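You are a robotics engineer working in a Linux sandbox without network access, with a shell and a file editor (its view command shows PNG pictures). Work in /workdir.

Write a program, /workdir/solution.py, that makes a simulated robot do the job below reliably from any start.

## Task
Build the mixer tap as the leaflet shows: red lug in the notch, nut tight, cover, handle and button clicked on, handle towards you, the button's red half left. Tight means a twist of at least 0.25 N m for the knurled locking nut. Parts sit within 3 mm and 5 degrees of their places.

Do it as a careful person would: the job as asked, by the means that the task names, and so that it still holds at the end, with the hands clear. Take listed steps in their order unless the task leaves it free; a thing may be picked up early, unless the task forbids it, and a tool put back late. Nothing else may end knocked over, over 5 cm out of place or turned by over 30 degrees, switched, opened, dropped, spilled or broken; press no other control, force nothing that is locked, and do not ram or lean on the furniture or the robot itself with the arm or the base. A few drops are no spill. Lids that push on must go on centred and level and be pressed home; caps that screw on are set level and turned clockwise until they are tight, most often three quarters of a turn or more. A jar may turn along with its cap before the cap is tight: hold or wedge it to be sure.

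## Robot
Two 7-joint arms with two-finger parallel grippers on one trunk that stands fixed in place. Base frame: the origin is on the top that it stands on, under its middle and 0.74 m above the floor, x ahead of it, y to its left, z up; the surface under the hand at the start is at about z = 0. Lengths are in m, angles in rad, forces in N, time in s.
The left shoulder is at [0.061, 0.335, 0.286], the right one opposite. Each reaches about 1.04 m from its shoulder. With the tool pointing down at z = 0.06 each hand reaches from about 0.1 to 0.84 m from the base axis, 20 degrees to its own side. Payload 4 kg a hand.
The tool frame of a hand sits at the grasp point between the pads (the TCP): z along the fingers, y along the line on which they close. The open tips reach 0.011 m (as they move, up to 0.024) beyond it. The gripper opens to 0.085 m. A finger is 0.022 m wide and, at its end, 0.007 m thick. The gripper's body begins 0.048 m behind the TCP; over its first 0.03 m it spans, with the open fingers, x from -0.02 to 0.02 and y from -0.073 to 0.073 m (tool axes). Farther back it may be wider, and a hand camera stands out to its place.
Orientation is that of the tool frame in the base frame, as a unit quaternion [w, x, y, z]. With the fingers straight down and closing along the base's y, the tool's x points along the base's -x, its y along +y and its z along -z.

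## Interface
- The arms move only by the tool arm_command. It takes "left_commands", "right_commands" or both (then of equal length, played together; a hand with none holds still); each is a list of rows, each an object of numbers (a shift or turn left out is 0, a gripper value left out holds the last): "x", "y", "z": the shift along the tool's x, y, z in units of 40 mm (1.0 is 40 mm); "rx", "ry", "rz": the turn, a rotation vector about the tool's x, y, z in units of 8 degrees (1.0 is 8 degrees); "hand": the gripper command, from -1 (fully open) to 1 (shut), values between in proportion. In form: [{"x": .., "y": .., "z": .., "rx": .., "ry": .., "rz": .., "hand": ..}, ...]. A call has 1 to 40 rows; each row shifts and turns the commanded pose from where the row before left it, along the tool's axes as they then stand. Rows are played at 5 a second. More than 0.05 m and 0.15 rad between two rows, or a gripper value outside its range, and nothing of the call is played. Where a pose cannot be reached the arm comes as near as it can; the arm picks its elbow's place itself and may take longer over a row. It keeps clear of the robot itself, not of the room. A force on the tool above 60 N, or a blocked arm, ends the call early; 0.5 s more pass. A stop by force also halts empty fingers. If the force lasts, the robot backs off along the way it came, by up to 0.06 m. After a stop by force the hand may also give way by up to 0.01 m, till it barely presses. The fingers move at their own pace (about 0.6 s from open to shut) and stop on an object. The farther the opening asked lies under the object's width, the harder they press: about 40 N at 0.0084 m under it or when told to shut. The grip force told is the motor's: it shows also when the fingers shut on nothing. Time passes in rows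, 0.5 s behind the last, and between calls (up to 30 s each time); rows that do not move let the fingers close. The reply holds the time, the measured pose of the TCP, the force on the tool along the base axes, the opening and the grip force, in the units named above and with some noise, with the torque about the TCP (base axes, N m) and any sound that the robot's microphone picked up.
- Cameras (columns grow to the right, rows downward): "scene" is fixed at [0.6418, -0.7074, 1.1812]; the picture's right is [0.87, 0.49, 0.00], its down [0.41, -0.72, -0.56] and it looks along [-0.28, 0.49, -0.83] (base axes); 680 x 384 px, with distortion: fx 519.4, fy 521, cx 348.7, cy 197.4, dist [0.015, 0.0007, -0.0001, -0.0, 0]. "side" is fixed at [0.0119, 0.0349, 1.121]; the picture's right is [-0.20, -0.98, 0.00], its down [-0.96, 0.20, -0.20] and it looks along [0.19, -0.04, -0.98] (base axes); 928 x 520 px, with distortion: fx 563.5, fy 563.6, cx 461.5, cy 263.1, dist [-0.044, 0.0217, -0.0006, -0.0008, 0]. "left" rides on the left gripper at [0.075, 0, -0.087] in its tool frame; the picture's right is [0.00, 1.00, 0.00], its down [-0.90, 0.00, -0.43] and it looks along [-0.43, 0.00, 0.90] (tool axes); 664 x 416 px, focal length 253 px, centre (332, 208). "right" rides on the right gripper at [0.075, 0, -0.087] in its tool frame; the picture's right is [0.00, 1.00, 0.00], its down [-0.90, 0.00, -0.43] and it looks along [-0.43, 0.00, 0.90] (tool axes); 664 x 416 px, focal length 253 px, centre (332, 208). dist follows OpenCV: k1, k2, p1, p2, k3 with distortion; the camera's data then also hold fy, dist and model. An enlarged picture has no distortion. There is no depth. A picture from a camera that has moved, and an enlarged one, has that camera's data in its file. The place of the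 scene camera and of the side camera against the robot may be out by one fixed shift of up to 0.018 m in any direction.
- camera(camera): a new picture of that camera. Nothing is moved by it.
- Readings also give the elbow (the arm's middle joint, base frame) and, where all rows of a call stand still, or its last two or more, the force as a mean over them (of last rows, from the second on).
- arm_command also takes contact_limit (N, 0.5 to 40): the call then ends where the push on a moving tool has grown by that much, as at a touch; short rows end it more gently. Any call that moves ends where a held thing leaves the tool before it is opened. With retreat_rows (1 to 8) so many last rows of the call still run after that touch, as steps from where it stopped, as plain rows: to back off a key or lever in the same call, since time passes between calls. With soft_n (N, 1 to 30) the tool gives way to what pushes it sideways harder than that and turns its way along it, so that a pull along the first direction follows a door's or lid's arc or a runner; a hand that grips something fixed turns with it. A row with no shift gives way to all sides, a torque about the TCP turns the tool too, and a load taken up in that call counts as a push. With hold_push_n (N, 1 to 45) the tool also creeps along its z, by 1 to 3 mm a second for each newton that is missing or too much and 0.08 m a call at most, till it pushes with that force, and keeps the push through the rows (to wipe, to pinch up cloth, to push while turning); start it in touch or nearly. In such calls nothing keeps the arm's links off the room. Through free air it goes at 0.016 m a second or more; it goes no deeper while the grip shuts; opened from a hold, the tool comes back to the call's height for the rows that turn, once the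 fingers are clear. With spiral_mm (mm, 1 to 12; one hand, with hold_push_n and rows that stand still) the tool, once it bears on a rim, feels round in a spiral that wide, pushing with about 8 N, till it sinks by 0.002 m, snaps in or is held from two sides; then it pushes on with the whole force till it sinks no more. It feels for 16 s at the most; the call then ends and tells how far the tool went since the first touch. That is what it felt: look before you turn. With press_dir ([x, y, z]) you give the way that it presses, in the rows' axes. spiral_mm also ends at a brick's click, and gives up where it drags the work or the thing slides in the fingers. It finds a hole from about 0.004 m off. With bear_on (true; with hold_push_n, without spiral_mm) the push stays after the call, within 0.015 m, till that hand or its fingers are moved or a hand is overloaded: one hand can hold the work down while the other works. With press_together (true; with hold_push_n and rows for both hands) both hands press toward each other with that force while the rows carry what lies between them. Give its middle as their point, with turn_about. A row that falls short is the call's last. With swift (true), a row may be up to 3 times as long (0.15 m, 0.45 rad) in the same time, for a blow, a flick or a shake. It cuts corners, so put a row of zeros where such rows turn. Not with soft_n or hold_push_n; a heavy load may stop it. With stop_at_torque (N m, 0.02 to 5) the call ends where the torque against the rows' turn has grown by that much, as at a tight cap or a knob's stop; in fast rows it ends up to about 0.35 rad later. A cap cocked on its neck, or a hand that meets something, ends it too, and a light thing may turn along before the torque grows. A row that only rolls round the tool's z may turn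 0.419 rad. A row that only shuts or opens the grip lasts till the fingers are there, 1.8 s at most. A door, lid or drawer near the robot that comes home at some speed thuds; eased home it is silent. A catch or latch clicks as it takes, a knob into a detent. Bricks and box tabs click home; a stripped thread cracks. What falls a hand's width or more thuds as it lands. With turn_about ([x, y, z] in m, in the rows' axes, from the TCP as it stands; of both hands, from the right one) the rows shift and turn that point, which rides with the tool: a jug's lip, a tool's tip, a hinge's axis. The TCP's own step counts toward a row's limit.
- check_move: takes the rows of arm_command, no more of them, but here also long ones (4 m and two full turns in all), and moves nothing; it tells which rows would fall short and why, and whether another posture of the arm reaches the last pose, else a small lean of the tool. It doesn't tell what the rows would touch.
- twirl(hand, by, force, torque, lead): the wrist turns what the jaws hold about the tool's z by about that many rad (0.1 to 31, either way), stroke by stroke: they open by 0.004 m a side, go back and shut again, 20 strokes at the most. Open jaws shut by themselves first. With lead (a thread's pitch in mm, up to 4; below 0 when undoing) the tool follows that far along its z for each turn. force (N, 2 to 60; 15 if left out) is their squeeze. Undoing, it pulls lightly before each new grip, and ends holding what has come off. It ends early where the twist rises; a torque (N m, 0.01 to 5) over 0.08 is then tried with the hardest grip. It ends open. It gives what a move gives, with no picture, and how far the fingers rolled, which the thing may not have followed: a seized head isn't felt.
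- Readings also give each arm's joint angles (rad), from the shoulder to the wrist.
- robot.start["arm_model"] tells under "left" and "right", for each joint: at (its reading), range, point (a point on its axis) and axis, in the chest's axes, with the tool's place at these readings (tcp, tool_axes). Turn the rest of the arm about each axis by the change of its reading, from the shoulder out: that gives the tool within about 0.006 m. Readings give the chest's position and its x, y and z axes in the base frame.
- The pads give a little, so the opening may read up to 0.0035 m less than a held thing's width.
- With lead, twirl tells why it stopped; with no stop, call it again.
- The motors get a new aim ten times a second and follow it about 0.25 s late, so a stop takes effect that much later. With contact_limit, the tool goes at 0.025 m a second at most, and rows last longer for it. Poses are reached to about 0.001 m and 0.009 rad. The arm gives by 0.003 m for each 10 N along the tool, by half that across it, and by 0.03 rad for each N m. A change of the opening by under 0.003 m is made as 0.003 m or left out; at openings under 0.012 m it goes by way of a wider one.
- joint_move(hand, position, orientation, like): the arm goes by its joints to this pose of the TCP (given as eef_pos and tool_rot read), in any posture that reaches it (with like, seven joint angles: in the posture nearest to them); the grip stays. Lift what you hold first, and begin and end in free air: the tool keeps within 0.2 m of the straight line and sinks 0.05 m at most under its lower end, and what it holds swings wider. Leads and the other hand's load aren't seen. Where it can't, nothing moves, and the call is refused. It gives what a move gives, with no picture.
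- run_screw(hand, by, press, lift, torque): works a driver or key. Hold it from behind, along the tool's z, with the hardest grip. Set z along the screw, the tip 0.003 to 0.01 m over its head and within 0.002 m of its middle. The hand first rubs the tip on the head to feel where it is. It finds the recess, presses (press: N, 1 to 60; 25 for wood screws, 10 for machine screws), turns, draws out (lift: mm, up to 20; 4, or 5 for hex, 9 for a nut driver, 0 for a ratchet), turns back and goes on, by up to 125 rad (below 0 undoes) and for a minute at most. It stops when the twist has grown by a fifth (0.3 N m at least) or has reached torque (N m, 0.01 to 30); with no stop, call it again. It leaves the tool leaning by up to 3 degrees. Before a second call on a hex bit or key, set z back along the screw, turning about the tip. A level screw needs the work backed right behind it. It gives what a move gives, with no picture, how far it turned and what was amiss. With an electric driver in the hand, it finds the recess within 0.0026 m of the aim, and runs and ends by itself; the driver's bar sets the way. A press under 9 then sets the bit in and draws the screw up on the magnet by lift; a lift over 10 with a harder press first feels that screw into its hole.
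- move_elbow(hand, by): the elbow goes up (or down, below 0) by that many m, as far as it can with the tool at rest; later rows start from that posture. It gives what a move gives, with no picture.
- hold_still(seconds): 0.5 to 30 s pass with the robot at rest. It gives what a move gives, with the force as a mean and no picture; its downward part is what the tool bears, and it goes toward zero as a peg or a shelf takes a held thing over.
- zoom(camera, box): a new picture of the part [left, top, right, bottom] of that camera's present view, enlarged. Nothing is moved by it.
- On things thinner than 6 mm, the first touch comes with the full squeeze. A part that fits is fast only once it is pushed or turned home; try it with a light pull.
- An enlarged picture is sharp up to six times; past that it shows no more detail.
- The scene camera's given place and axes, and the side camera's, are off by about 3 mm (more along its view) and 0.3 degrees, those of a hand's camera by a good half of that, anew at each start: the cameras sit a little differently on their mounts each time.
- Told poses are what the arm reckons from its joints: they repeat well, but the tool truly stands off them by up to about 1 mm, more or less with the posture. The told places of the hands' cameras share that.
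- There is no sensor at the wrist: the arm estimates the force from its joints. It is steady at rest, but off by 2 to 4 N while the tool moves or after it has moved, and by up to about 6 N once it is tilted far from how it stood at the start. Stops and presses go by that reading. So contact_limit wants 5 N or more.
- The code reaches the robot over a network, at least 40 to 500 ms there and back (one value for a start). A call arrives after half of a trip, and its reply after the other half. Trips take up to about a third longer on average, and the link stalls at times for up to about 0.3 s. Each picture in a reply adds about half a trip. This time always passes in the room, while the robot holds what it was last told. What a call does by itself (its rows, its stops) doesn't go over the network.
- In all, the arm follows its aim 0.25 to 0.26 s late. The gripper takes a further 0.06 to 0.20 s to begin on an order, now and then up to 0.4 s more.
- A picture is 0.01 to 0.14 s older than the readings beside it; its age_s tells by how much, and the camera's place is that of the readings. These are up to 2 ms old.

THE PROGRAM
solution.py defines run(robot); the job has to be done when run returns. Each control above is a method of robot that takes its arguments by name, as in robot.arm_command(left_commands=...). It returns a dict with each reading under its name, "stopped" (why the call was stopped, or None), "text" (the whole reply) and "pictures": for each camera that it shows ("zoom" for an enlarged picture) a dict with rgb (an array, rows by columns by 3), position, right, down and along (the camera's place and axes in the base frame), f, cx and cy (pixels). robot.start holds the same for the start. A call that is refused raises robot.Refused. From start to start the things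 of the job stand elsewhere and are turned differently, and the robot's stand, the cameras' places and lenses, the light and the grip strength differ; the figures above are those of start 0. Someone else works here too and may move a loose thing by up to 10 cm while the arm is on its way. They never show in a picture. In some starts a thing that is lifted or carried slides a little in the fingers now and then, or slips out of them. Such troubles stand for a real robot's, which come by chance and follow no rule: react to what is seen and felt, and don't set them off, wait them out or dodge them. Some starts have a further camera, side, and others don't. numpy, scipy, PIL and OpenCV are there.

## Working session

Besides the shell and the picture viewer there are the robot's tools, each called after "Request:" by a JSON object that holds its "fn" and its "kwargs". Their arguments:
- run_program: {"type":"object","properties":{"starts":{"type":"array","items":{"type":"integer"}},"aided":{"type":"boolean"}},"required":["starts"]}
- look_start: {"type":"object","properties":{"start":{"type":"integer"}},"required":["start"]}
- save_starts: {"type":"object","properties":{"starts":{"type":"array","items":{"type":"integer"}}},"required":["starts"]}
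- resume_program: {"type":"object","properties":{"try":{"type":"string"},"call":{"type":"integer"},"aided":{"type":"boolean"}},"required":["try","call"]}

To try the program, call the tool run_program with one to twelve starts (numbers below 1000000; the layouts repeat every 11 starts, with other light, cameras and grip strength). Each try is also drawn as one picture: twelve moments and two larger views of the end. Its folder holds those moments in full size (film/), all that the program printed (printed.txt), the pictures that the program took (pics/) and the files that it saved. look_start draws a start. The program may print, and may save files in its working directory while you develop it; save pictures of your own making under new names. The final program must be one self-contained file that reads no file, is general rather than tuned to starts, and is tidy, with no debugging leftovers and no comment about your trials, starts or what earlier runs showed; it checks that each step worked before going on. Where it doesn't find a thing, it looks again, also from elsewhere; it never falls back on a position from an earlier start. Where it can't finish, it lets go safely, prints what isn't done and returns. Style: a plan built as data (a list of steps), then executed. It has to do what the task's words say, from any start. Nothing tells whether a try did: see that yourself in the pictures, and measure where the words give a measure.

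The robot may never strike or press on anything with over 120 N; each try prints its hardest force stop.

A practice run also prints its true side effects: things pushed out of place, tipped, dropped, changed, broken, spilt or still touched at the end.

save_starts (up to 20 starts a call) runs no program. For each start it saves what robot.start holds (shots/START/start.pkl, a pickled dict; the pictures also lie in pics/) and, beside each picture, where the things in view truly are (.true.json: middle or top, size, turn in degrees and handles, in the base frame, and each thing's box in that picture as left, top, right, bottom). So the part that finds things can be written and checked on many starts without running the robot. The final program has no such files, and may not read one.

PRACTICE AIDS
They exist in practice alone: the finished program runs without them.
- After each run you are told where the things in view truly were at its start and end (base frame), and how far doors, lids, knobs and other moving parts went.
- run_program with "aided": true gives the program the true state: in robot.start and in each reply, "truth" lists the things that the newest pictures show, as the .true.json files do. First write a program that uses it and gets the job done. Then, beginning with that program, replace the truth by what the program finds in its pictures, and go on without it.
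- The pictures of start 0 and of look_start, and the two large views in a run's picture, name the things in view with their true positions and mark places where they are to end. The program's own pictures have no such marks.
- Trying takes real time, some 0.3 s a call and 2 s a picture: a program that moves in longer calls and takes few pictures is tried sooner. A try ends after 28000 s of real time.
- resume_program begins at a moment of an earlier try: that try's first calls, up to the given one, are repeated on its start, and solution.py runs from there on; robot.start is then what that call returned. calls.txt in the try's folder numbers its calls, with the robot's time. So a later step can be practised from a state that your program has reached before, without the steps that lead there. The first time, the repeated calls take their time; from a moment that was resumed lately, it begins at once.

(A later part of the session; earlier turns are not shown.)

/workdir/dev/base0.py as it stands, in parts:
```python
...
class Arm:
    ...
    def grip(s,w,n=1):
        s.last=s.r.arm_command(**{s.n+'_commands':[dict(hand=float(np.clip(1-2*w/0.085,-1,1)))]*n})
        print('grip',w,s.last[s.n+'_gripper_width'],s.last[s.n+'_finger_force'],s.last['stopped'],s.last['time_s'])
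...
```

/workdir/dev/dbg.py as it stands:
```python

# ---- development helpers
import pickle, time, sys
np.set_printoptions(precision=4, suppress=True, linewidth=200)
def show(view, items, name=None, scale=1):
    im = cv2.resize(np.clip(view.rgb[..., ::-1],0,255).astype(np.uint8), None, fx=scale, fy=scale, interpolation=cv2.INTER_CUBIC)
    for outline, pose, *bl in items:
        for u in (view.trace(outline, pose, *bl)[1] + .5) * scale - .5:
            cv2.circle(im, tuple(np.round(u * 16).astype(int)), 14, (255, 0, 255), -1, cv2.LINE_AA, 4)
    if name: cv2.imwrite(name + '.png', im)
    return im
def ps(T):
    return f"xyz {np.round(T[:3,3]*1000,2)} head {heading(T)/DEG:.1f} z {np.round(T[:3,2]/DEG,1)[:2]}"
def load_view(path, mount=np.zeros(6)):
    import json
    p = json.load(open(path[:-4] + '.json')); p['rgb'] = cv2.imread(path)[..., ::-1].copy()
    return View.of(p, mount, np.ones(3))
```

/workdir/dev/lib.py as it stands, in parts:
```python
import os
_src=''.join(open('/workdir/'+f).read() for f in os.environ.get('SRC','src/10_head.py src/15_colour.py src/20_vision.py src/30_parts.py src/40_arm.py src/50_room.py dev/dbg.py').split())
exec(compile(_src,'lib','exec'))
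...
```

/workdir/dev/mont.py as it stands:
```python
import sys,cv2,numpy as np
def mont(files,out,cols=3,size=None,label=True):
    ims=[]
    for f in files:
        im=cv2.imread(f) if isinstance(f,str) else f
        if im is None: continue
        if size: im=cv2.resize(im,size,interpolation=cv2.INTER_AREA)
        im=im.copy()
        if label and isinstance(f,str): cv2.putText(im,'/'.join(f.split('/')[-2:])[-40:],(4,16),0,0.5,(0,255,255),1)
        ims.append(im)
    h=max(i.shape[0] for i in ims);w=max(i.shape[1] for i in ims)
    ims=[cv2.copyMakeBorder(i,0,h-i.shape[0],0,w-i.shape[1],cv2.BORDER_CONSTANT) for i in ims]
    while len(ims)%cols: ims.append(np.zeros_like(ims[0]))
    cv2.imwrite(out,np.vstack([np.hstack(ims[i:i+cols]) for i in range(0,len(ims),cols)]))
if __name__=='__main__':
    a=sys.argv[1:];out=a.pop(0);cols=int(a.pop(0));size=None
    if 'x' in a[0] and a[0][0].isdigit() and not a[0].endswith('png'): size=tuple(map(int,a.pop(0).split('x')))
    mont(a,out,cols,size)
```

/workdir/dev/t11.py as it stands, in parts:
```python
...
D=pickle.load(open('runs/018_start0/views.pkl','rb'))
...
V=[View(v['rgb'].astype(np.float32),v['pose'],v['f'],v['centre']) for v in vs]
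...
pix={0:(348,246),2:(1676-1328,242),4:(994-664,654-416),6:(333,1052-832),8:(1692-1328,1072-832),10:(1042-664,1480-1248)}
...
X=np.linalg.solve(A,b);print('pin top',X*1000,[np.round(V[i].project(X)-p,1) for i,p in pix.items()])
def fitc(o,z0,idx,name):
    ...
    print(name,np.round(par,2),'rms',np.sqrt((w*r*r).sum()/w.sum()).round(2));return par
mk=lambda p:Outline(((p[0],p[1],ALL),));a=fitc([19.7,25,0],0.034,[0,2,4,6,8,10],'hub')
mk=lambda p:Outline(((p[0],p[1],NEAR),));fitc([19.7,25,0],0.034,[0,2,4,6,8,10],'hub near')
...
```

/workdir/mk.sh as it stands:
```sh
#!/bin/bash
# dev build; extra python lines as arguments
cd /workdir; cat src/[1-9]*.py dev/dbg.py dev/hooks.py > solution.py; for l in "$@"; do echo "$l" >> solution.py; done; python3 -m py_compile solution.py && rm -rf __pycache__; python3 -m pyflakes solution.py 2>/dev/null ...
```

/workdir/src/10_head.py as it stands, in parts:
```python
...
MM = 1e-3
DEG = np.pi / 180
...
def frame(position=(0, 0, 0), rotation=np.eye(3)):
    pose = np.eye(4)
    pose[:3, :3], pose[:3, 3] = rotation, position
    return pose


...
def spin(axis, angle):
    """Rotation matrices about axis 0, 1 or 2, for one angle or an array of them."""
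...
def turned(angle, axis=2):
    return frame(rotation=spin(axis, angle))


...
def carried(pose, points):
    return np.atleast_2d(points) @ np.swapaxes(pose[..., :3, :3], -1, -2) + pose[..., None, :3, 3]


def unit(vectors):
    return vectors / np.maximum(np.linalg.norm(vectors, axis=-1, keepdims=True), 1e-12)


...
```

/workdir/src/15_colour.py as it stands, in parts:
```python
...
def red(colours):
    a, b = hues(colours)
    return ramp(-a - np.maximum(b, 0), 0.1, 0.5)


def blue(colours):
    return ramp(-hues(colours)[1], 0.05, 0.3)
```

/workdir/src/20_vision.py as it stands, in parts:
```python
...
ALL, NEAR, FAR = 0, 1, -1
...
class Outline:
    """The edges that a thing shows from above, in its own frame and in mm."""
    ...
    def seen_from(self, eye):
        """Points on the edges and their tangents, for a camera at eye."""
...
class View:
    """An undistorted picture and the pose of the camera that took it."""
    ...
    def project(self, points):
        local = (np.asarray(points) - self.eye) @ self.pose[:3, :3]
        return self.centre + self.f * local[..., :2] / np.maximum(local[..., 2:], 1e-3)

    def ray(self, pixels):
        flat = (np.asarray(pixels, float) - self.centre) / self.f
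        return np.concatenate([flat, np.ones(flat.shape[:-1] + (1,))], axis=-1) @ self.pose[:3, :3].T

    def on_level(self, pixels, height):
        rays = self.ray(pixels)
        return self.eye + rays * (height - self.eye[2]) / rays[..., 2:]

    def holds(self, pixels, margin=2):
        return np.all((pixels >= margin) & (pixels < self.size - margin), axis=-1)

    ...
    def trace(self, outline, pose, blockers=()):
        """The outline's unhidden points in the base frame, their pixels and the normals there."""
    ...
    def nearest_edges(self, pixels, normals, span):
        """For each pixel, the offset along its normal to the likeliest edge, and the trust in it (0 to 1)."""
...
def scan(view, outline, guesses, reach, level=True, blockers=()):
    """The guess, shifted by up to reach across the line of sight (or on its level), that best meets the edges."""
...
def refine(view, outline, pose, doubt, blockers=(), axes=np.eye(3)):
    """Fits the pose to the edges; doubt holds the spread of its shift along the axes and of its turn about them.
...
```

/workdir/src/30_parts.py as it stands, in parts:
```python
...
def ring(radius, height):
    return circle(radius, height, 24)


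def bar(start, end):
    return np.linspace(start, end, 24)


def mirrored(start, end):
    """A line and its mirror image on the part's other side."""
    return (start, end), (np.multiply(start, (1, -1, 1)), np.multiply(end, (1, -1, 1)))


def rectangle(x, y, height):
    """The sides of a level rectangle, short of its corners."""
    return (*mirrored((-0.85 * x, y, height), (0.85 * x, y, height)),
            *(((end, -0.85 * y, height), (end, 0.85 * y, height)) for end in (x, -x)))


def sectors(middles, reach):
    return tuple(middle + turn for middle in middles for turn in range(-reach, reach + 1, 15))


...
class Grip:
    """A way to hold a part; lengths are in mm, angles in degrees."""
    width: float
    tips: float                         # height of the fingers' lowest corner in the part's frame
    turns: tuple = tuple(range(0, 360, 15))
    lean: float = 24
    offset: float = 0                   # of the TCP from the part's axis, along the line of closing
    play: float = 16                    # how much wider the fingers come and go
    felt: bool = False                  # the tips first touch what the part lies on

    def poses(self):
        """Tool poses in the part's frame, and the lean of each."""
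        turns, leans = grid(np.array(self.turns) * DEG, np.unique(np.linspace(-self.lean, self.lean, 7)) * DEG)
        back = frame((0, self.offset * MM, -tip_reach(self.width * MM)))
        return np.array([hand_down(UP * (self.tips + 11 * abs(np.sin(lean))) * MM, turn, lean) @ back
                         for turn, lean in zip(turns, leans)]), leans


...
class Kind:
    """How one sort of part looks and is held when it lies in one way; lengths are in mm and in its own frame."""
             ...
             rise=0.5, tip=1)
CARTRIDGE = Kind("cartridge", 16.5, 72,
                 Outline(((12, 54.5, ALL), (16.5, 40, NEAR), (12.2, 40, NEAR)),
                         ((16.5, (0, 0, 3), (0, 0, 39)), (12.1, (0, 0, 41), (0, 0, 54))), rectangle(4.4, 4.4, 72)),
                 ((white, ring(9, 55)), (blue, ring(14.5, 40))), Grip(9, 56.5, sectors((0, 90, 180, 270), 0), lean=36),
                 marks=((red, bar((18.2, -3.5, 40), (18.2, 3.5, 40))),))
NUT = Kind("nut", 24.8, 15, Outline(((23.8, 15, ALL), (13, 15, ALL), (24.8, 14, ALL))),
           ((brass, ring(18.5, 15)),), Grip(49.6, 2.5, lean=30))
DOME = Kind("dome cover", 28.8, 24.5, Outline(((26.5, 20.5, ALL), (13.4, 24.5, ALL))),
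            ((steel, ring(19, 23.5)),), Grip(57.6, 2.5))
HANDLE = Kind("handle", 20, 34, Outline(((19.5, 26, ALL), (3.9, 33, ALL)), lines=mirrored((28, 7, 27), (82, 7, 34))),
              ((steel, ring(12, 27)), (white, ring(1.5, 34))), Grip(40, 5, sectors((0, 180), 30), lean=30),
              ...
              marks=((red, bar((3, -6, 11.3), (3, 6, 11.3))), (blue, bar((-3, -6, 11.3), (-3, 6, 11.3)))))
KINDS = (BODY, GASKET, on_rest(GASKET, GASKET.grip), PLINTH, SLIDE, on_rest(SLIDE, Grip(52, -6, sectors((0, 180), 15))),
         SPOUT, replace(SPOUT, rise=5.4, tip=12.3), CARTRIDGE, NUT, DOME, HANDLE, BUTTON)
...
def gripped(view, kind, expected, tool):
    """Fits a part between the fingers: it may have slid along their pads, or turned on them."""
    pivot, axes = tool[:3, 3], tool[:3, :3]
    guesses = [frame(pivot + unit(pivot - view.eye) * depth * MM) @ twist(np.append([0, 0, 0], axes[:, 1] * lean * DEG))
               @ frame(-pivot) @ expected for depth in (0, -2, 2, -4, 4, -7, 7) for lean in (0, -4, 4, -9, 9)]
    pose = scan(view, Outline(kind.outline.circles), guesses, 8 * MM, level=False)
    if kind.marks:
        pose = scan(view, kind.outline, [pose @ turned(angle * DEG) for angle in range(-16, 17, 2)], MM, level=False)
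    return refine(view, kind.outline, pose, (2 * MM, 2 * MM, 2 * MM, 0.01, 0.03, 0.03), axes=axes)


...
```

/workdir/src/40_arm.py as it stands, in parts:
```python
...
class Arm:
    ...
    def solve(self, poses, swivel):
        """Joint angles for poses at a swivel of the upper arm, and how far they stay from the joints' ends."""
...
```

View /workdir/my/m.png

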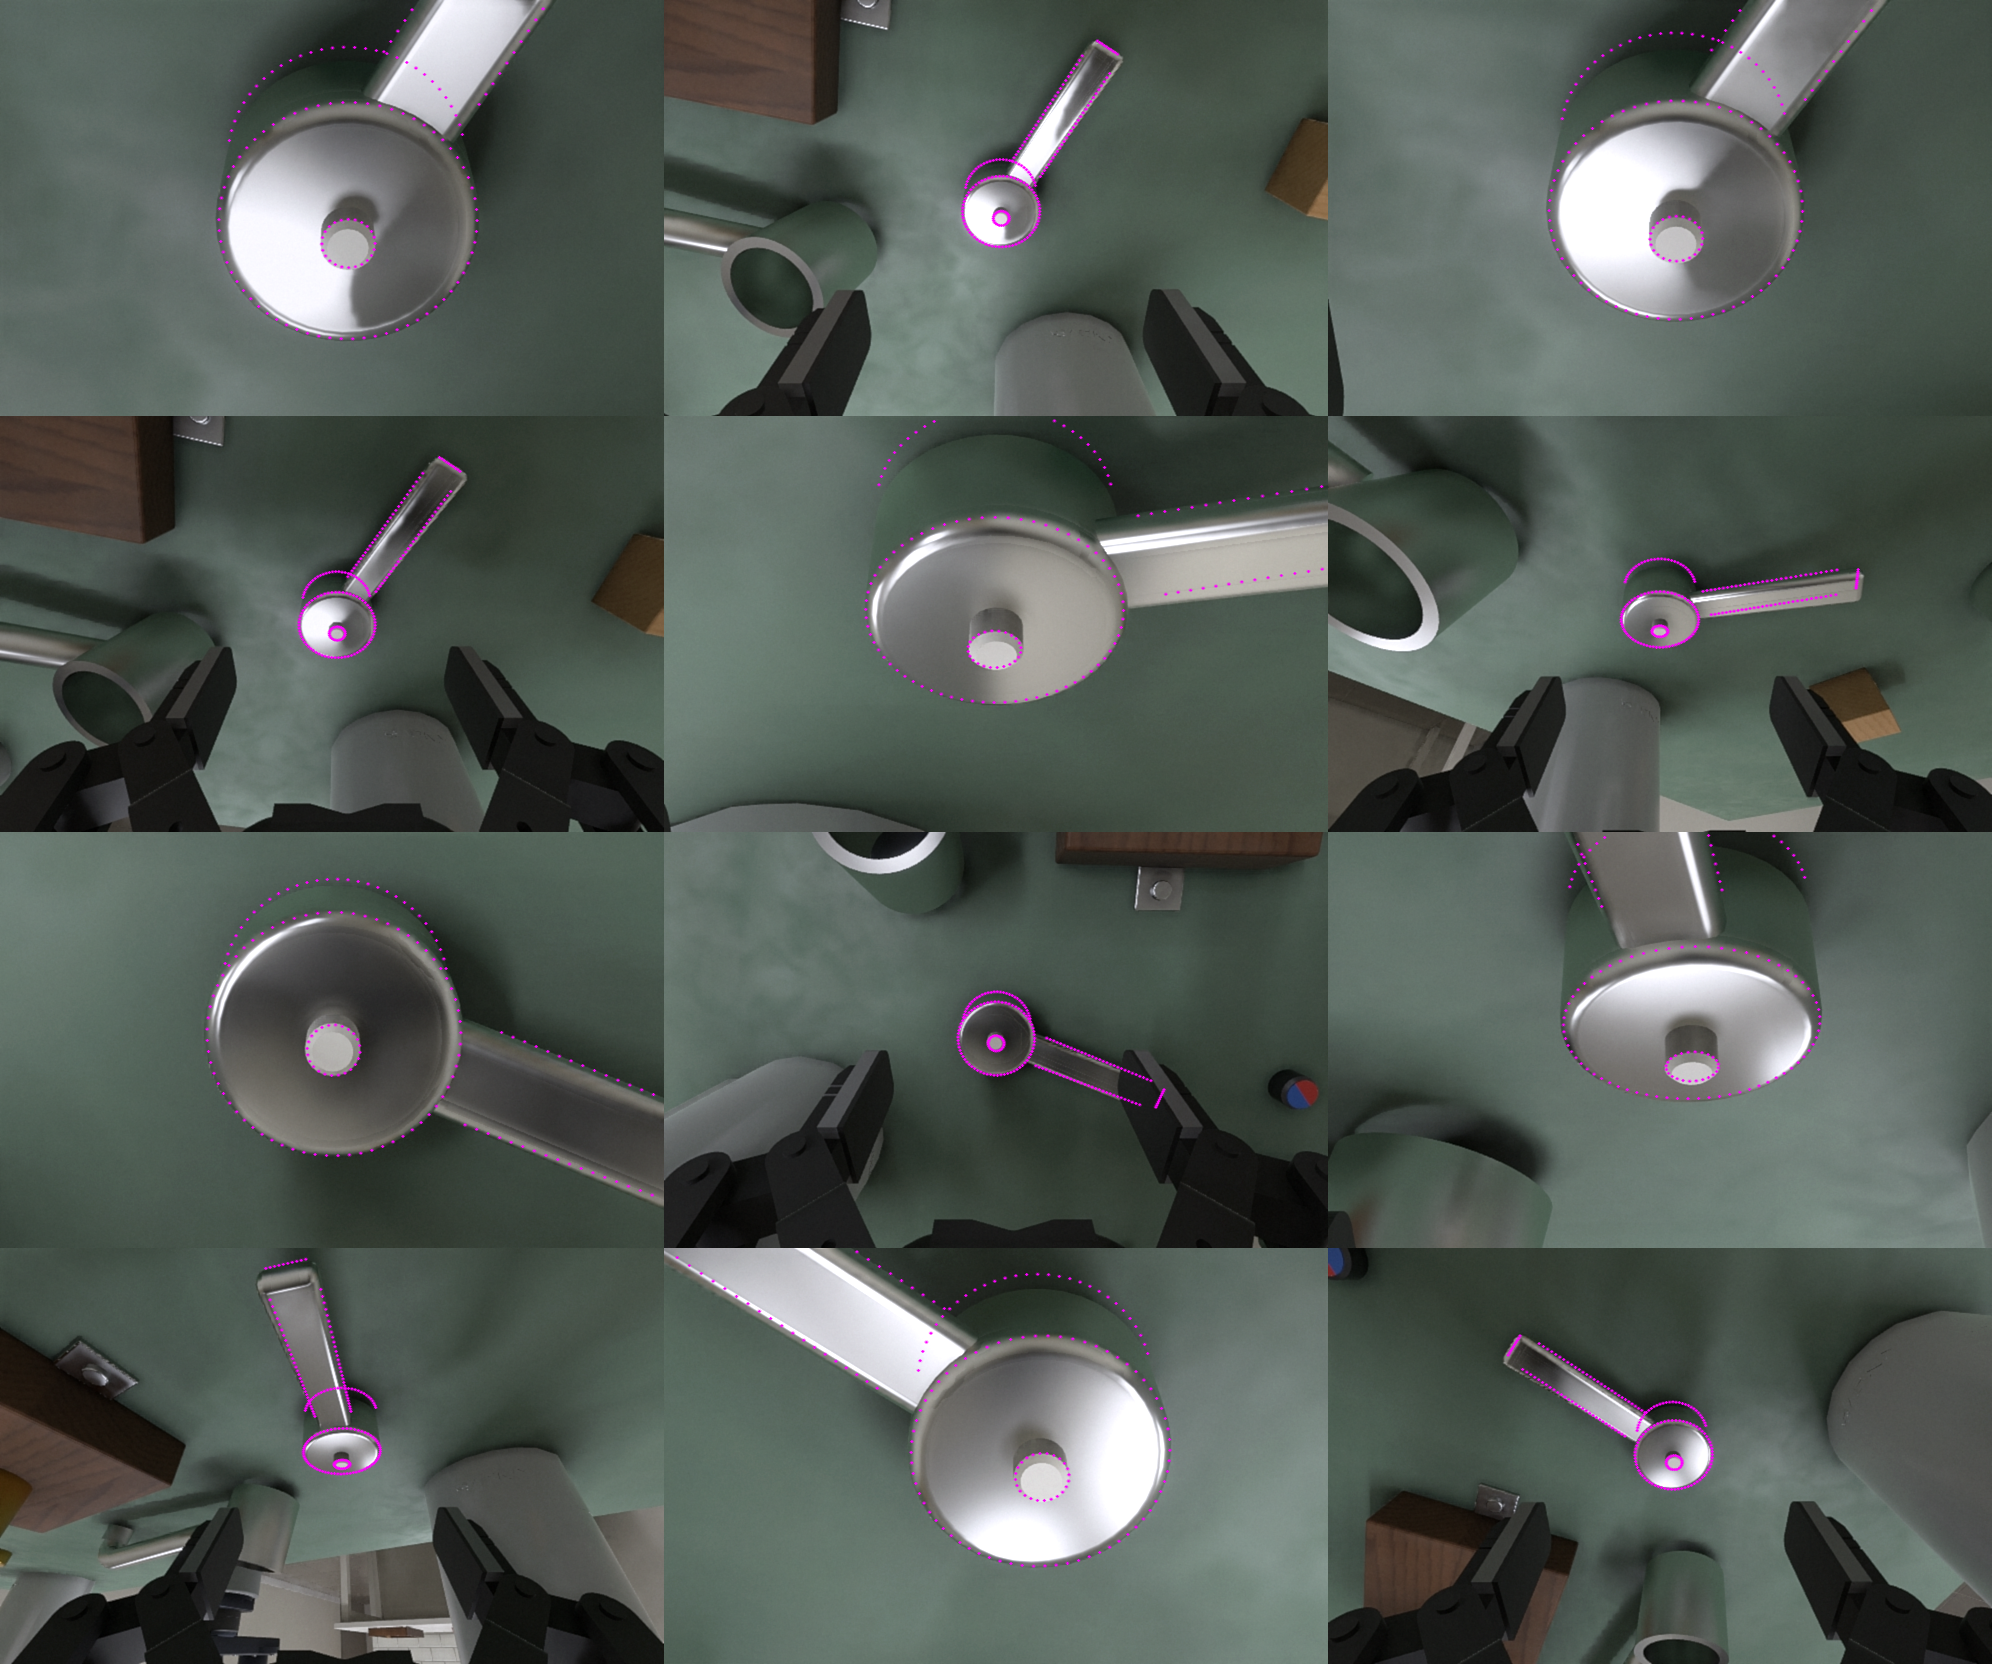

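```bash
cd /workdir && python3 - <<'E'
s=open('dev/t11.py').read()
s=s[:s.index('mk=lambda p:Outline(((p[0],p[1],ALL),));a=')]+'''
def tri(pix):
    A=np.zeros((3,3));b=np.zeros(3)
    for i,p in pix.items():
        d=unit(V[i].ray(p));M=np.eye(3)-np.outer(d,d);A+=M;b+=M@V[i].eye
    return np.linalg.solve(A,b)
E=tri({1:(1108-664,50),3:(452,468-416),5:(1860-1328,587-416),9:(287,1277-1248),11:(1513-1328,1349-1248)});print('end',E*1000,np.linalg.norm((E-X)[:2]),np.degrees(np.arctan2(*(E-X)[1::-1])))
h=np.degrees(np.arctan2(*(E-X)[1::-1]))
mk=lambda p:Outline(((p[0],p[1],ALL),));a=fitc([19.5,20.4,0],0.028,[0,2,4,6,8,10],'hub')
mk=lambda p:Outline(((p[0],p[1],NEAR),));fitc([20,0,0],0.028,[0,2,4,6,8,10],'hub bottom')
mk=lambda p:Outline(lines=mirrored((25,p[0],p[1]),(80,p[2],p[3])));l=fitc([7.7,19,7.7,31,h],0.028,[1,3,5,7,9,11],'lever')
mk=lambda p:Outline(lines=(((p[0],-5,l[3]+1.5),(p[0],5,l[3]+1.5)),));e=fitc([88,l[-1]],0.028,[1,3,5,9,11],'end')
o=Outline(((a[0],a[1],ALL),(4,27.1,ALL),(20,0,NEAR)),lines=(*mirrored((25,l[0],l[1]),(80,l[2],l[3])),((e[0],-5,l[3]+1.5),(e[0],5,l[3]+1.5))))
mont([show(V[i],[(o,frame(V[i-i%2].on_level(pix[i-i%2],X[2])-[0,0,.028],spin(2,l[-1]*DEG)))]) for i in (1,3,4,5,8,9,7,10,11)],'my/m.png',3)
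mont([v['rgb'][...,::-1] for k in ('button','cartridge') for v in D[k][1]],'my/m2.png',3)
'''
open('dev/t11.py','w').write(s)
E
python3 dev/t11.py
```

```text
pin top [ 171.6796 -265.0343   27.8873] [array([-1.7,  0.3]), array([-0.7,  1.6]), array([ 2.3, -0.5]), array([-1.4, -0. ]), array([ 1.7, -0.7]), array([-2.2,  0. ])]
end [ 253.9036 -291.2349   31.3633] 0.08629754486387675 -17.67446463707619
hub [19.46 20.51  0.  ] rms 1.16
hub bottom [19.98  1.31 -0.  ] rms 0.77
lever [  7.2   18.75   7.09  30.68 -17.9 ] rms 0.67
end [ 87.3  -15.25] rms 0.62
```

View /workdir/my/m.png

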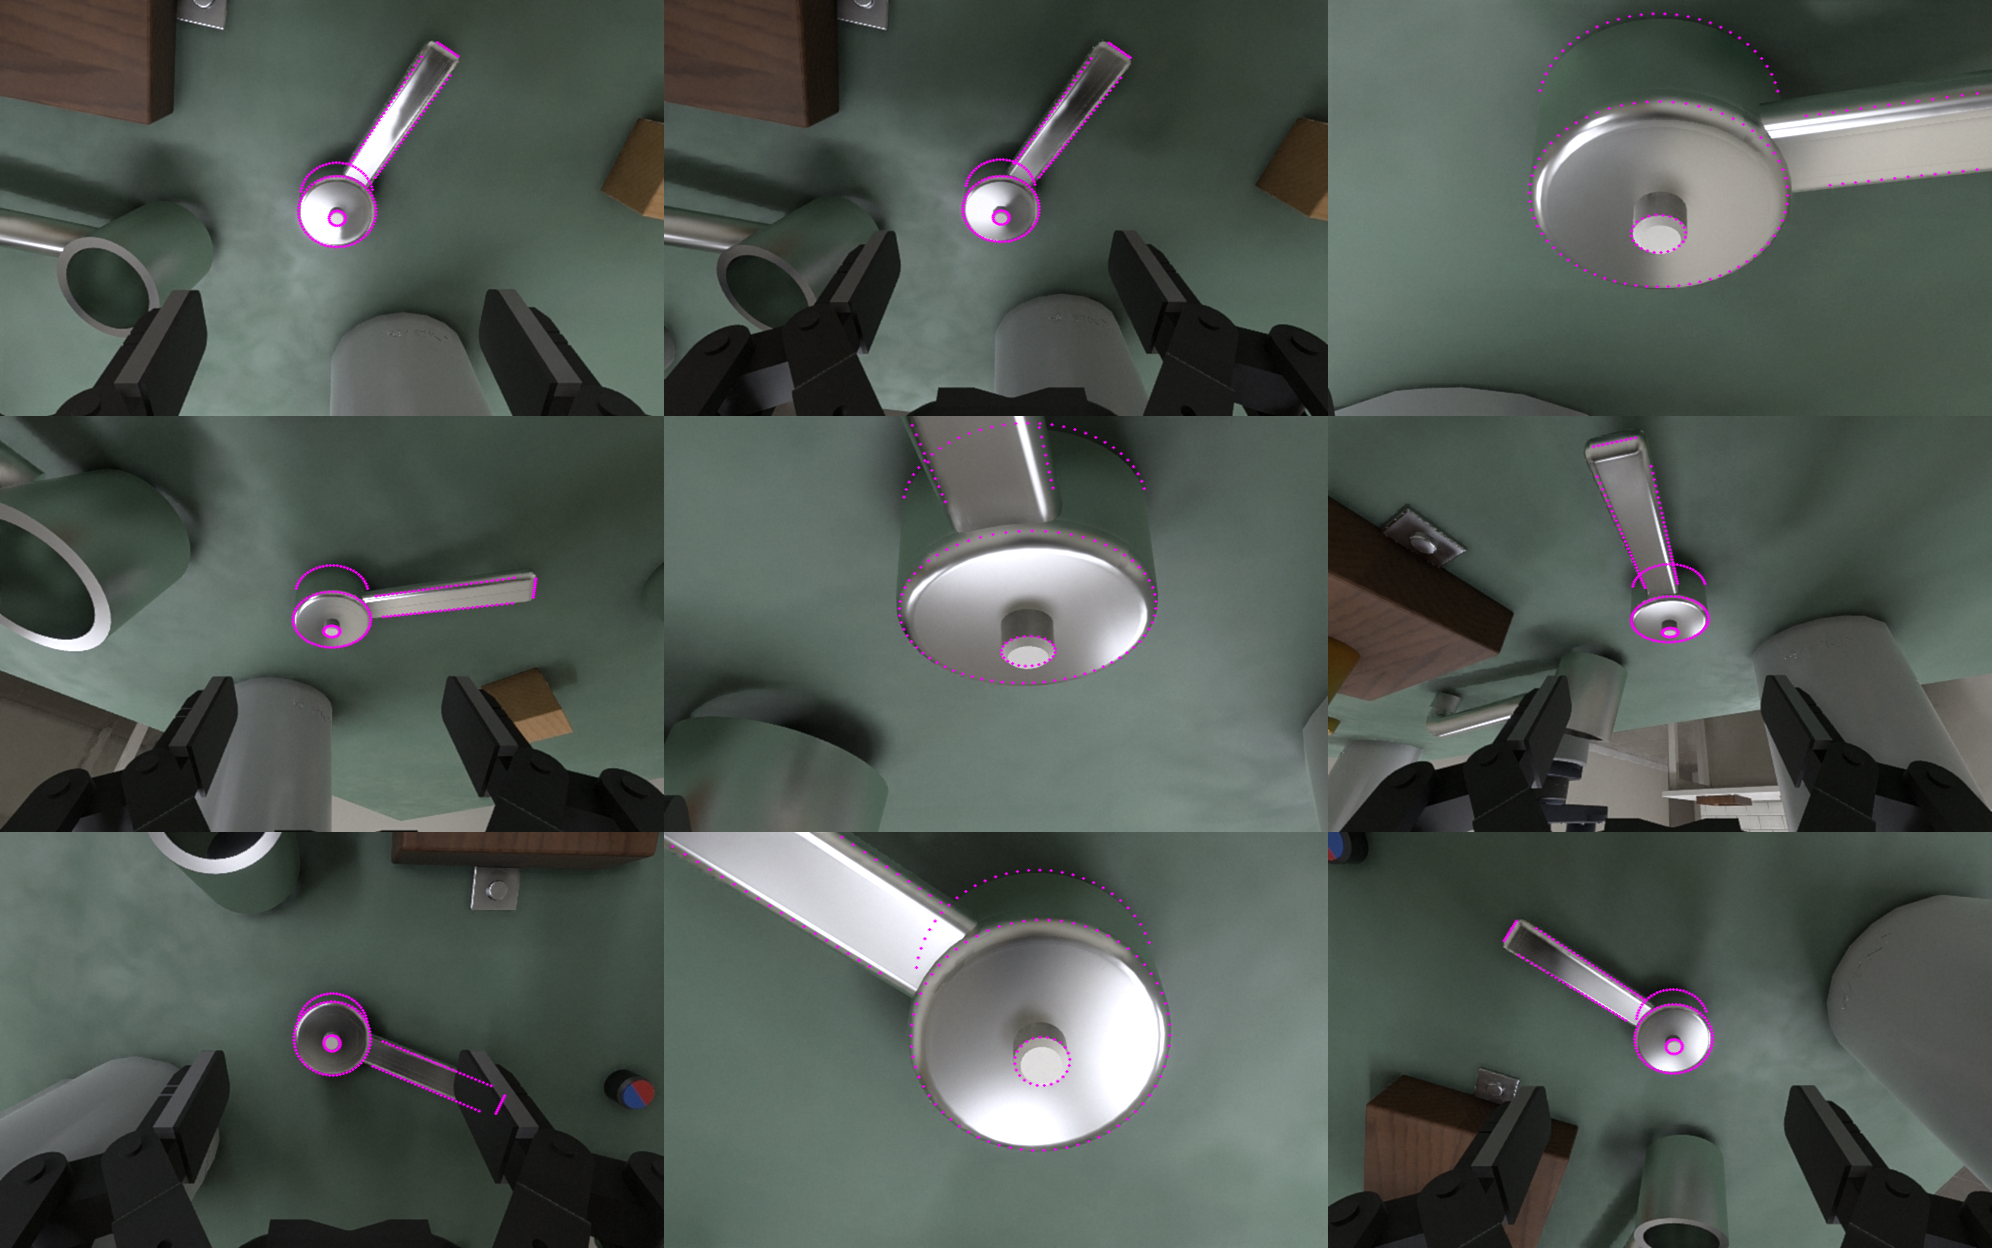

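View /workdir/my/m2.png

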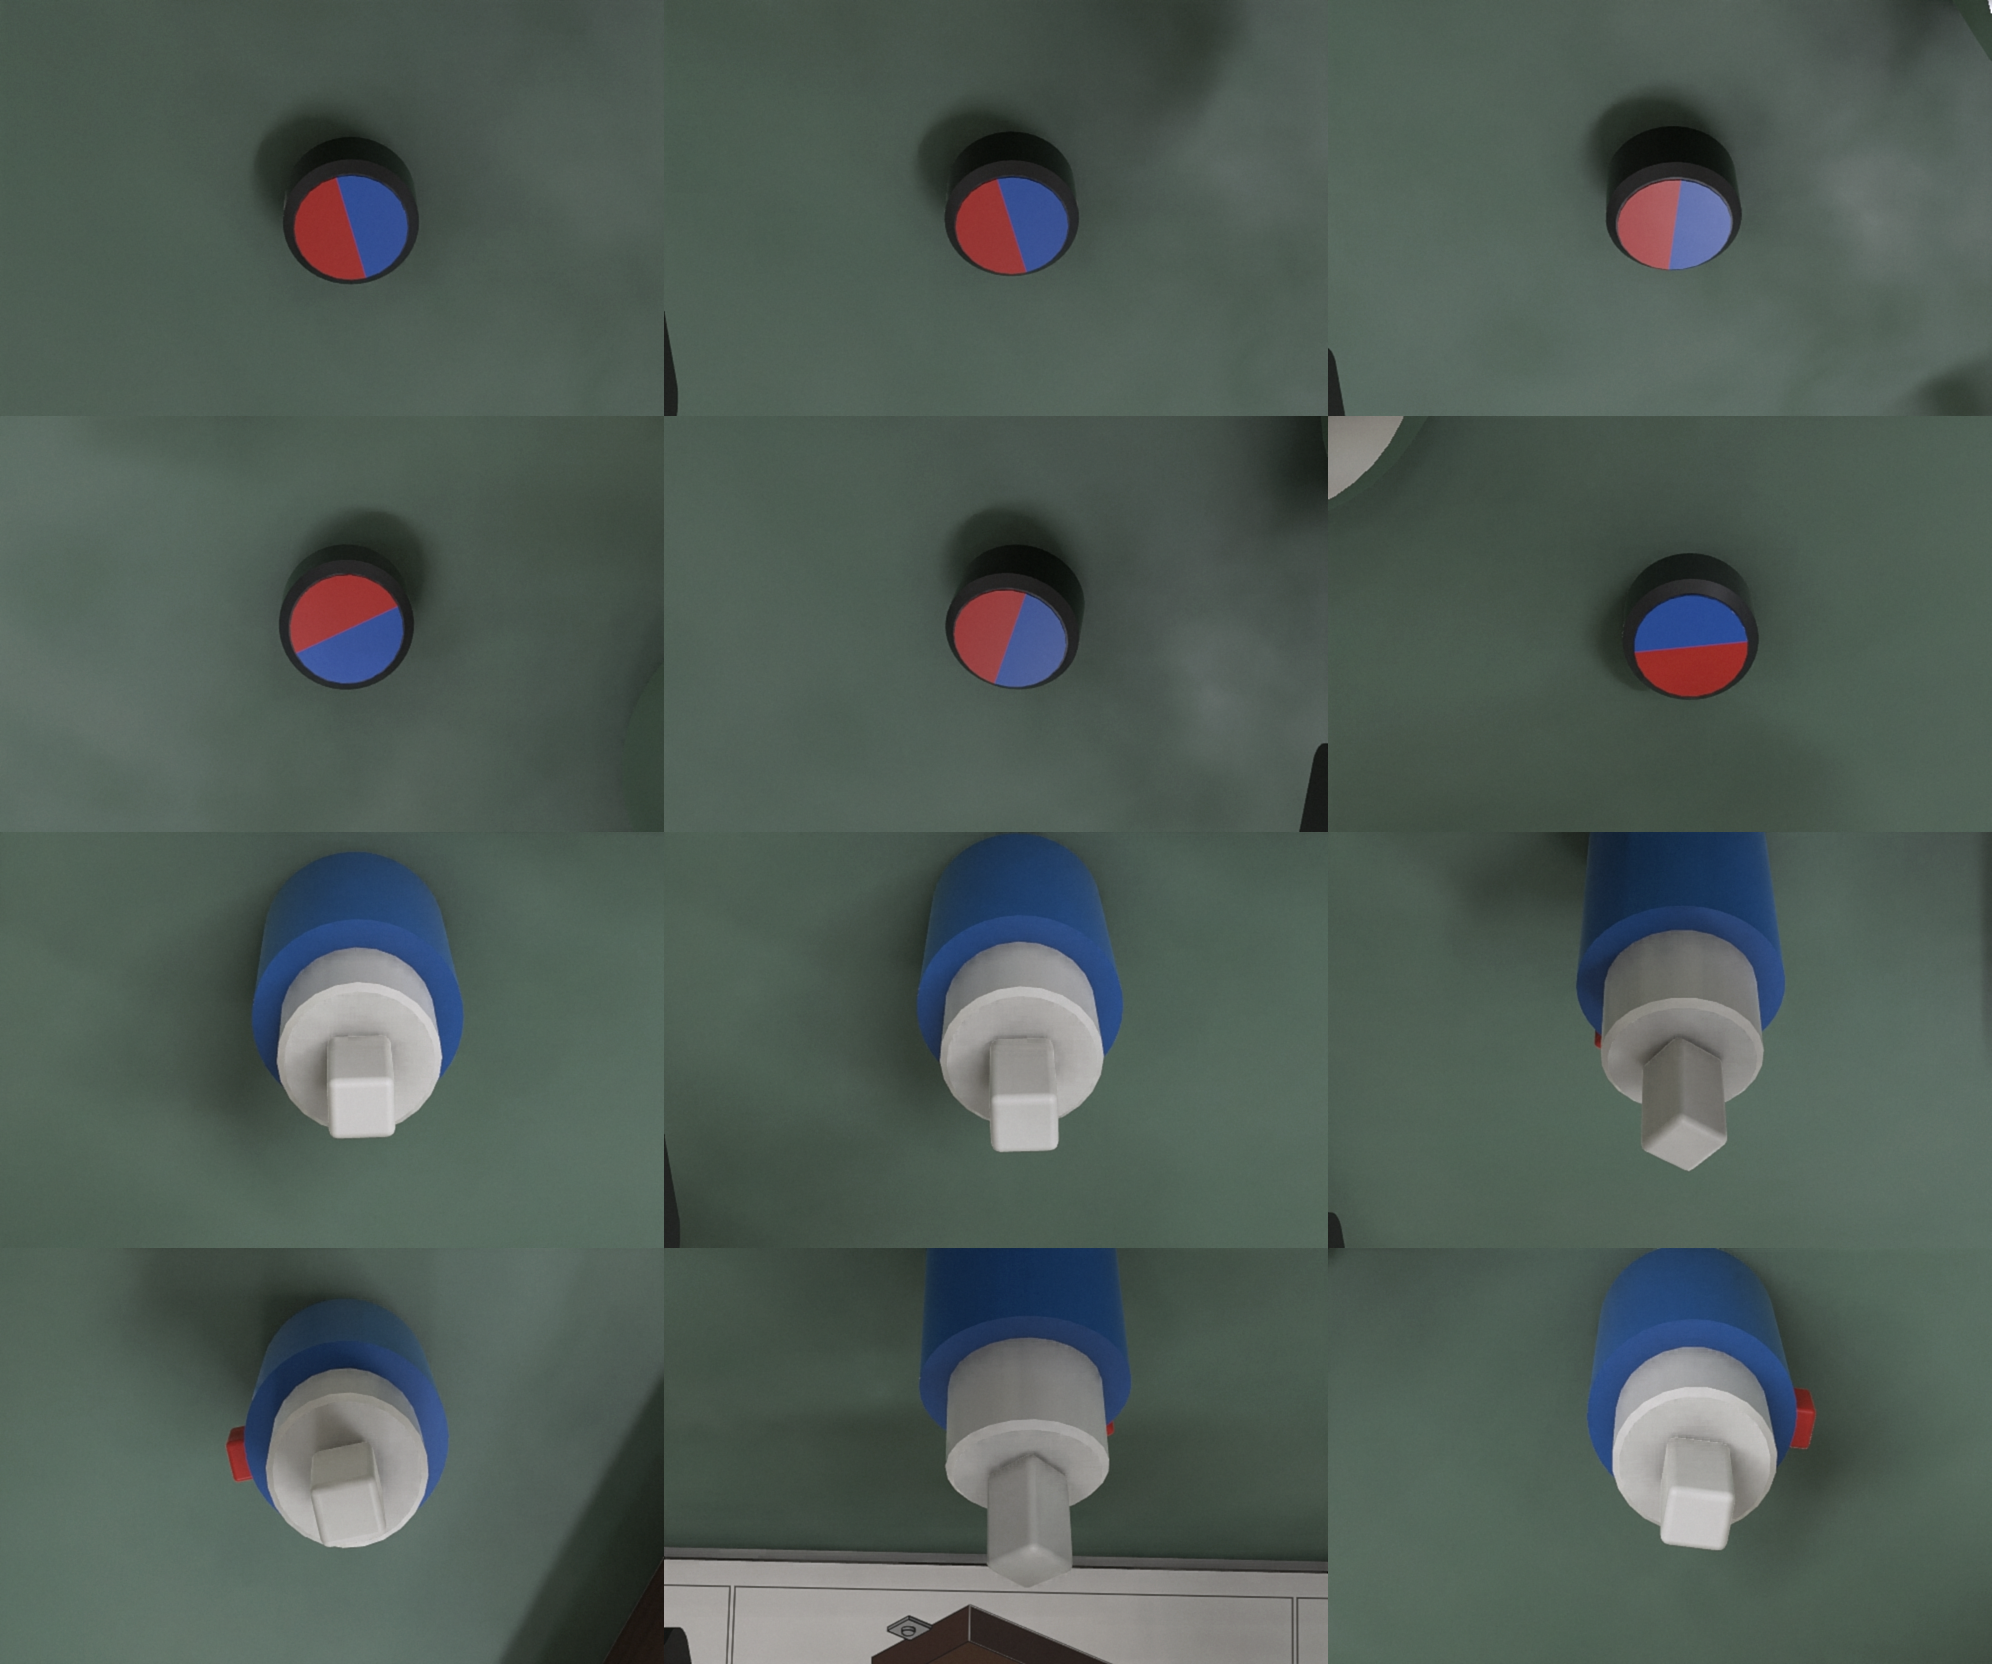

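```bash
cd /workdir && cat > dev/t12.py <<'E'
exec(open('/workdir/dev/lib.py').read())
from mont import mont
D=pickle.load(open('runs/018_start0/views.pkl','rb'))
def bundle(V,P,mk,par,name,spans=(8,6,5,4,3,3,2)):
    par=np.array([0,0,0]+list(par),float)
    T=lambda p:frame([p[0]*MM,p[1]*MM,0])@P@turned(p[2]*DEG)
    for span in spans:
        rows=[];rhs=[];W=[]
        for v in V:
            e=np.linalg.solve(T(par),np.append(v.eye,1))[:3]
            p1=v.project(carried(T(par),mk(par[3:]).seen_from(e)[0]))
            pts,px,nr=v.trace(mk(par[3:]),T(par));off,tr=v.nearest_edges(px,nr,span);J=[]
            for k in range(len(par)):
                q=par.copy();q[k]+=.001;p2=v.project(carried(T(q),mk(q[3:]).seen_from(e)[0]))
                J.append(np.zeros(len(px)) if len(p1)!=len(p2) else (((p2-p1)[v.holds(p1)])*nr).sum(-1)/.001)
            rows.append(np.array(J).T);rhs.append(off);W.append(tr/(1+(2*off/span)**2))
        R=np.vstack(rows);r=np.hstack(rhs);w=np.hstack(W)
        par+=np.linalg.solve(R.T*w@R+np.eye(len(par))*1,R.T*w@r)
    print(name,np.round(par,2),'rms',np.sqrt((w*r*r).sum()/w.sum()).round(2));return mk(par[3:]),T(par)
ims=[]
for name in ('cartridge','button'):
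    P,vs=D[name];P=P.copy();P[2,3]=0
    V=[View(v['rgb'].astype(np.float32),v['pose'],v['f'],v['centre']) for v in vs]
    if name=='cartridge':
        mk=lambda p:Outline(((p[0],p[1],ALL),(p[2],p[3],NEAR),(p[4],p[3],NEAR),(p[7],p[8],NEAR)),((p[2],(0,0,3),(0,0,39)),(p[4],(0,0,41),(0,0,54))),rectangle(p[5],p[5],p[6]))
        o,T=bundle(V,P,mk,[12,54.5,16.5,40,12.2,4.4,72,11,55.5],name)
    else:
        mk=lambda p:Outline(((p[0],p[1],ALL),(p[2],p[3],ALL),(p[4],p[5],NEAR)),lines=(((0,-7,p[1]),(0,7,p[1])),))
        o,T=bundle(V,P,mk,[8.25,11.3,10,9.3,10,0],name)
    ims+=[show(v,[(o,T)]) for v in V]
mont(ims[:6]+ims[6:9],'my/m.png',3)
E
python3 dev/t12.py
```

```text
cartridge [ 0.33 -0.07 -0.24 11.98 55.18 16.51 40.27 12.03  4.46 71.41 10.52 54.08] rms 0.66
button [-0.07  0.19 -0.18  8.29 11.64  9.98  9.64  9.93  0.17] rms 0.53
```

View /workdir/my/m.png

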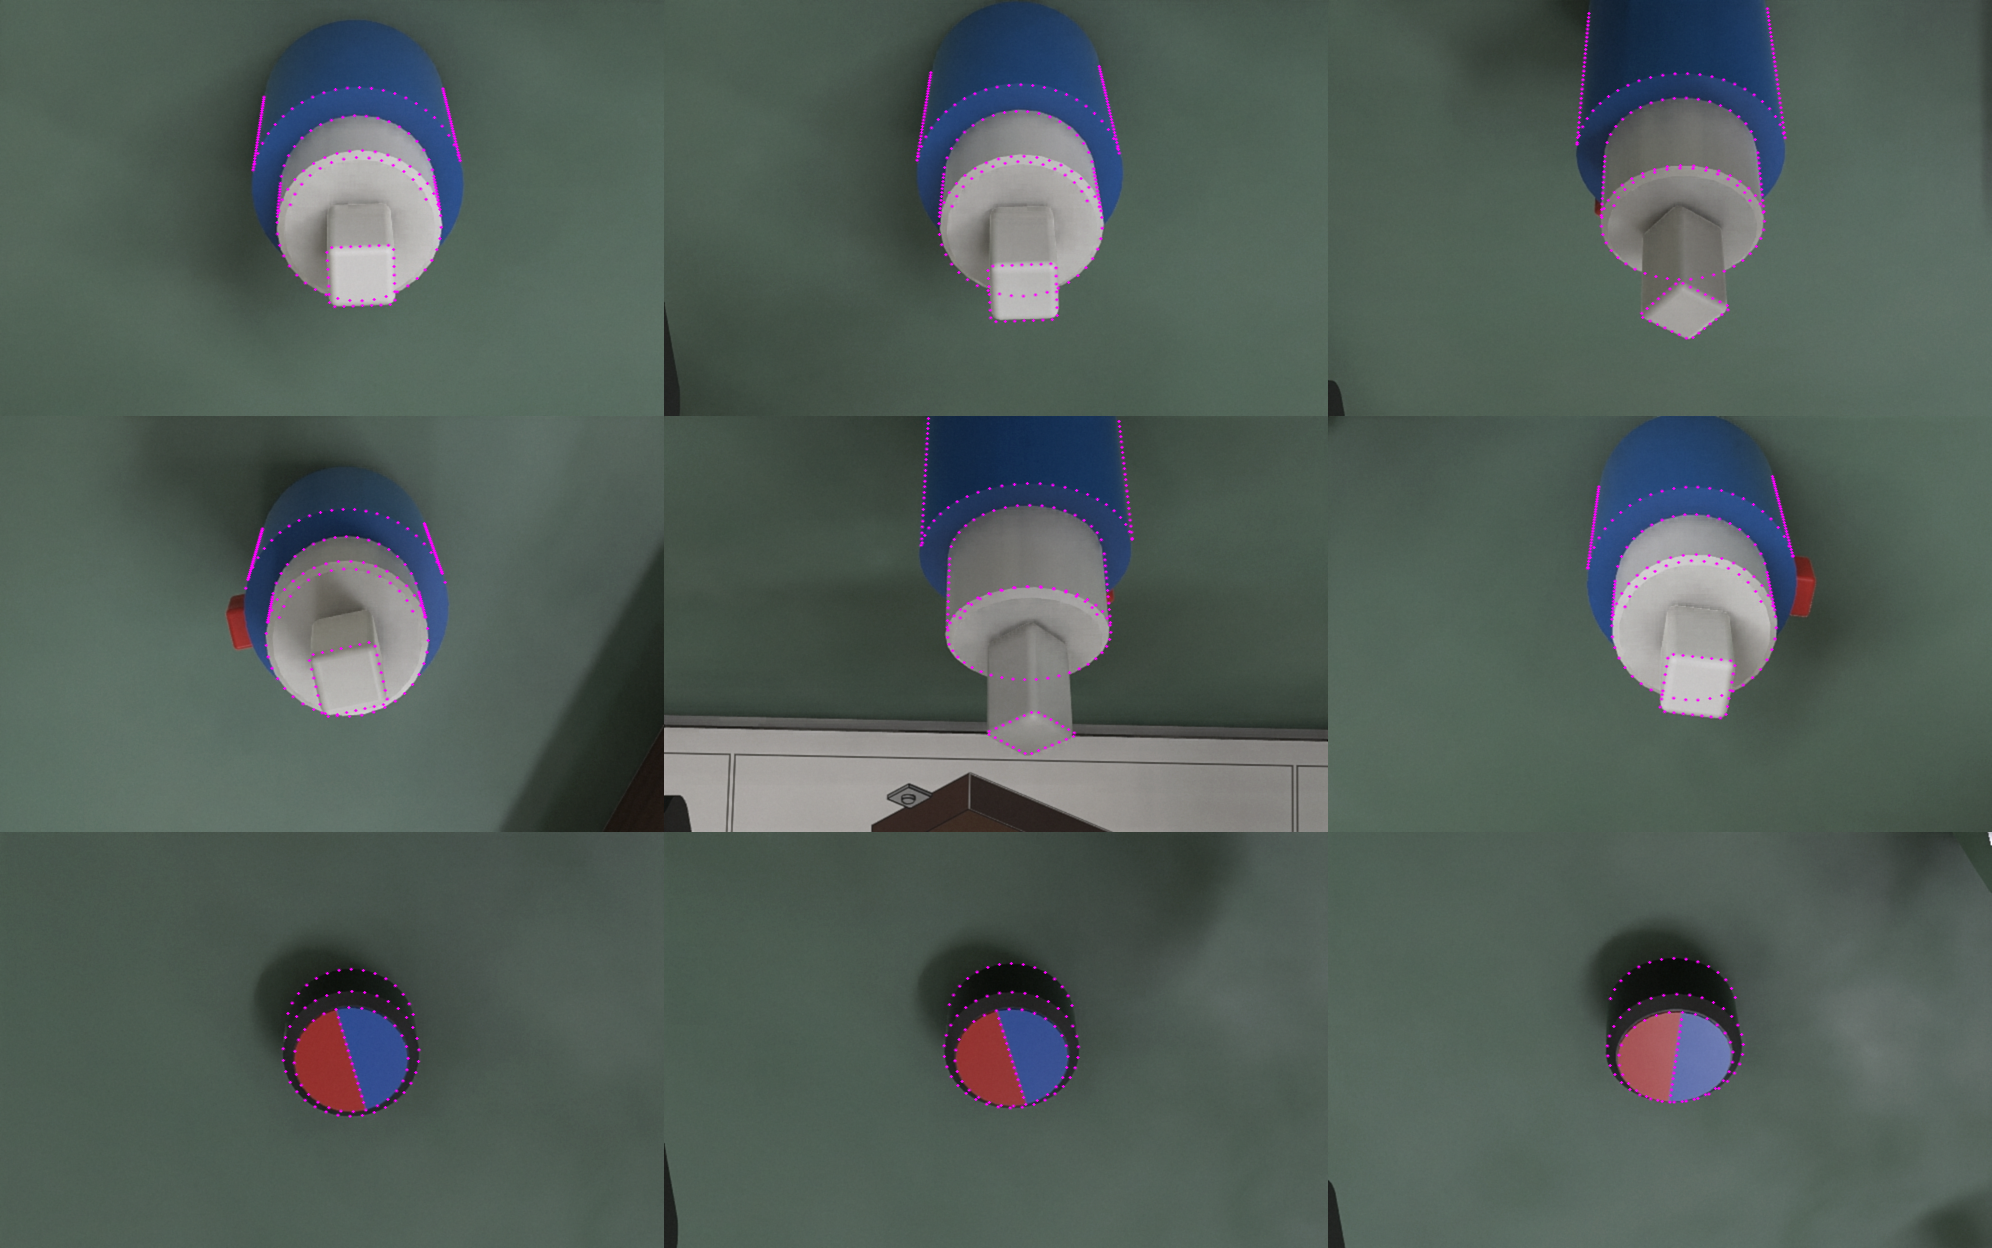

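```bash
cd /workdir && python3 - <<'E'
p='src/30_parts.py';s=open(p).read()
a=s.index('CARTRIDGE = Kind(');b=s.index('NUT = Kind(')
s=s[:a]+'''CARTRIDGE = Kind("cartridge", 16.5, 72,
                 Outline(((12, 55, ALL), (16.5, 40, NEAR), (12, 40, NEAR)),
                         ((16.5, (0, 0, 3), (0, 0, 39)), (12, (0, 0, 41), (0, 0, 54))), rectangle(4.45, 4.45, 71.2)),
                 ((white, ring(9, 56)), (blue, ring(14.5, 40))),
                 Grip(9, 57, (0, 90, 180, 270), lean=36, square=True),
                 marks=((red, bar((18.2, -3.5, 40), (18.2, 3.5, 40))),))
'''+s[b:]
a=s.index('HANDLE = Kind(');b=s.index('KINDS = (')
s=s[:a]+'''HANDLE = Kind("handle", 20, 28,
              Outline(((19.5, 20.5, ALL), (4, 27.1, ALL)), lines=mirrored((25, 7.15, 18.7), (80, 7.15, 30.7))),
              ((steel, ring(12, 22)), (white, ring(1.5, 28))), Grip(40, 3.5, sectors((0, 180), 30), lean=30),
              marks=((steel, bar((28, 0, 20), (82, 0, 32))),),
              limb=tuple(np.linspace((28, 0, 16, 8), (82, 0, 28, 8), 5)))
BUTTON = Kind("button", 10, 11.5,
              Outline(((8.3, 11.5, ALL), (10, 9.5, ALL), (10, 0, NEAR)), lines=(((0, -7, 11.5), (0, 7, 11.5)),)),
              ((lambda c: red(c) + blue(c), ring(5, 11.5)),), Grip(20, 1.5),
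              marks=((red, bar((3, -6, 11.5), (3, 6, 11.5))), (blue, bar((-3, -6, 11.5), (-3, 6, 11.5)))))
'''+s[b:]
s=s.replace('''    felt: bool = False                  # the tips first touch what the part lies on
''','''    felt: bool = False                  # the tips first touch what the part lies on
    square: bool = False                # the pads lie on flat faces, so that the part can't roll between them
''')
s=s.replace('''    if kind.marks:
        pose = scan(view, kind.outline, [pose @ turned(angle * DEG) for angle in range(-16, 17, 2)], MM, level=False)
    return refine(view, kind.outline, pose, (2 * MM, 2 * MM, 2 * MM, 0.01, 0.03, 0.03), axes=axes)''','''    rolls = kind.marks and not kind.grip.square
    if rolls:
        pose = scan(view, kind.outline, [pose @ turned(angle * DEG) for angle in range(-16, 17, 2)], MM, level=False)
    return refine(view, kind.outline, pose, (2 * MM, 2 * MM, 2 * MM, 0.003, 0.03, 0.03 if rolls else 1e-4), axes=axes)''')
open(p,'w').write(s)
E
./mk.sh "RESUME=('runs/016_start0',7);STOP=9"; sed -n 168,172p runs/016_start0/calls.txt
```

```text
168 288.0 s arm_command
169 289.2 s arm_command
170 290.3 s arm_command
171 290.5 s zoom
172 292.8 s arm_command
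```

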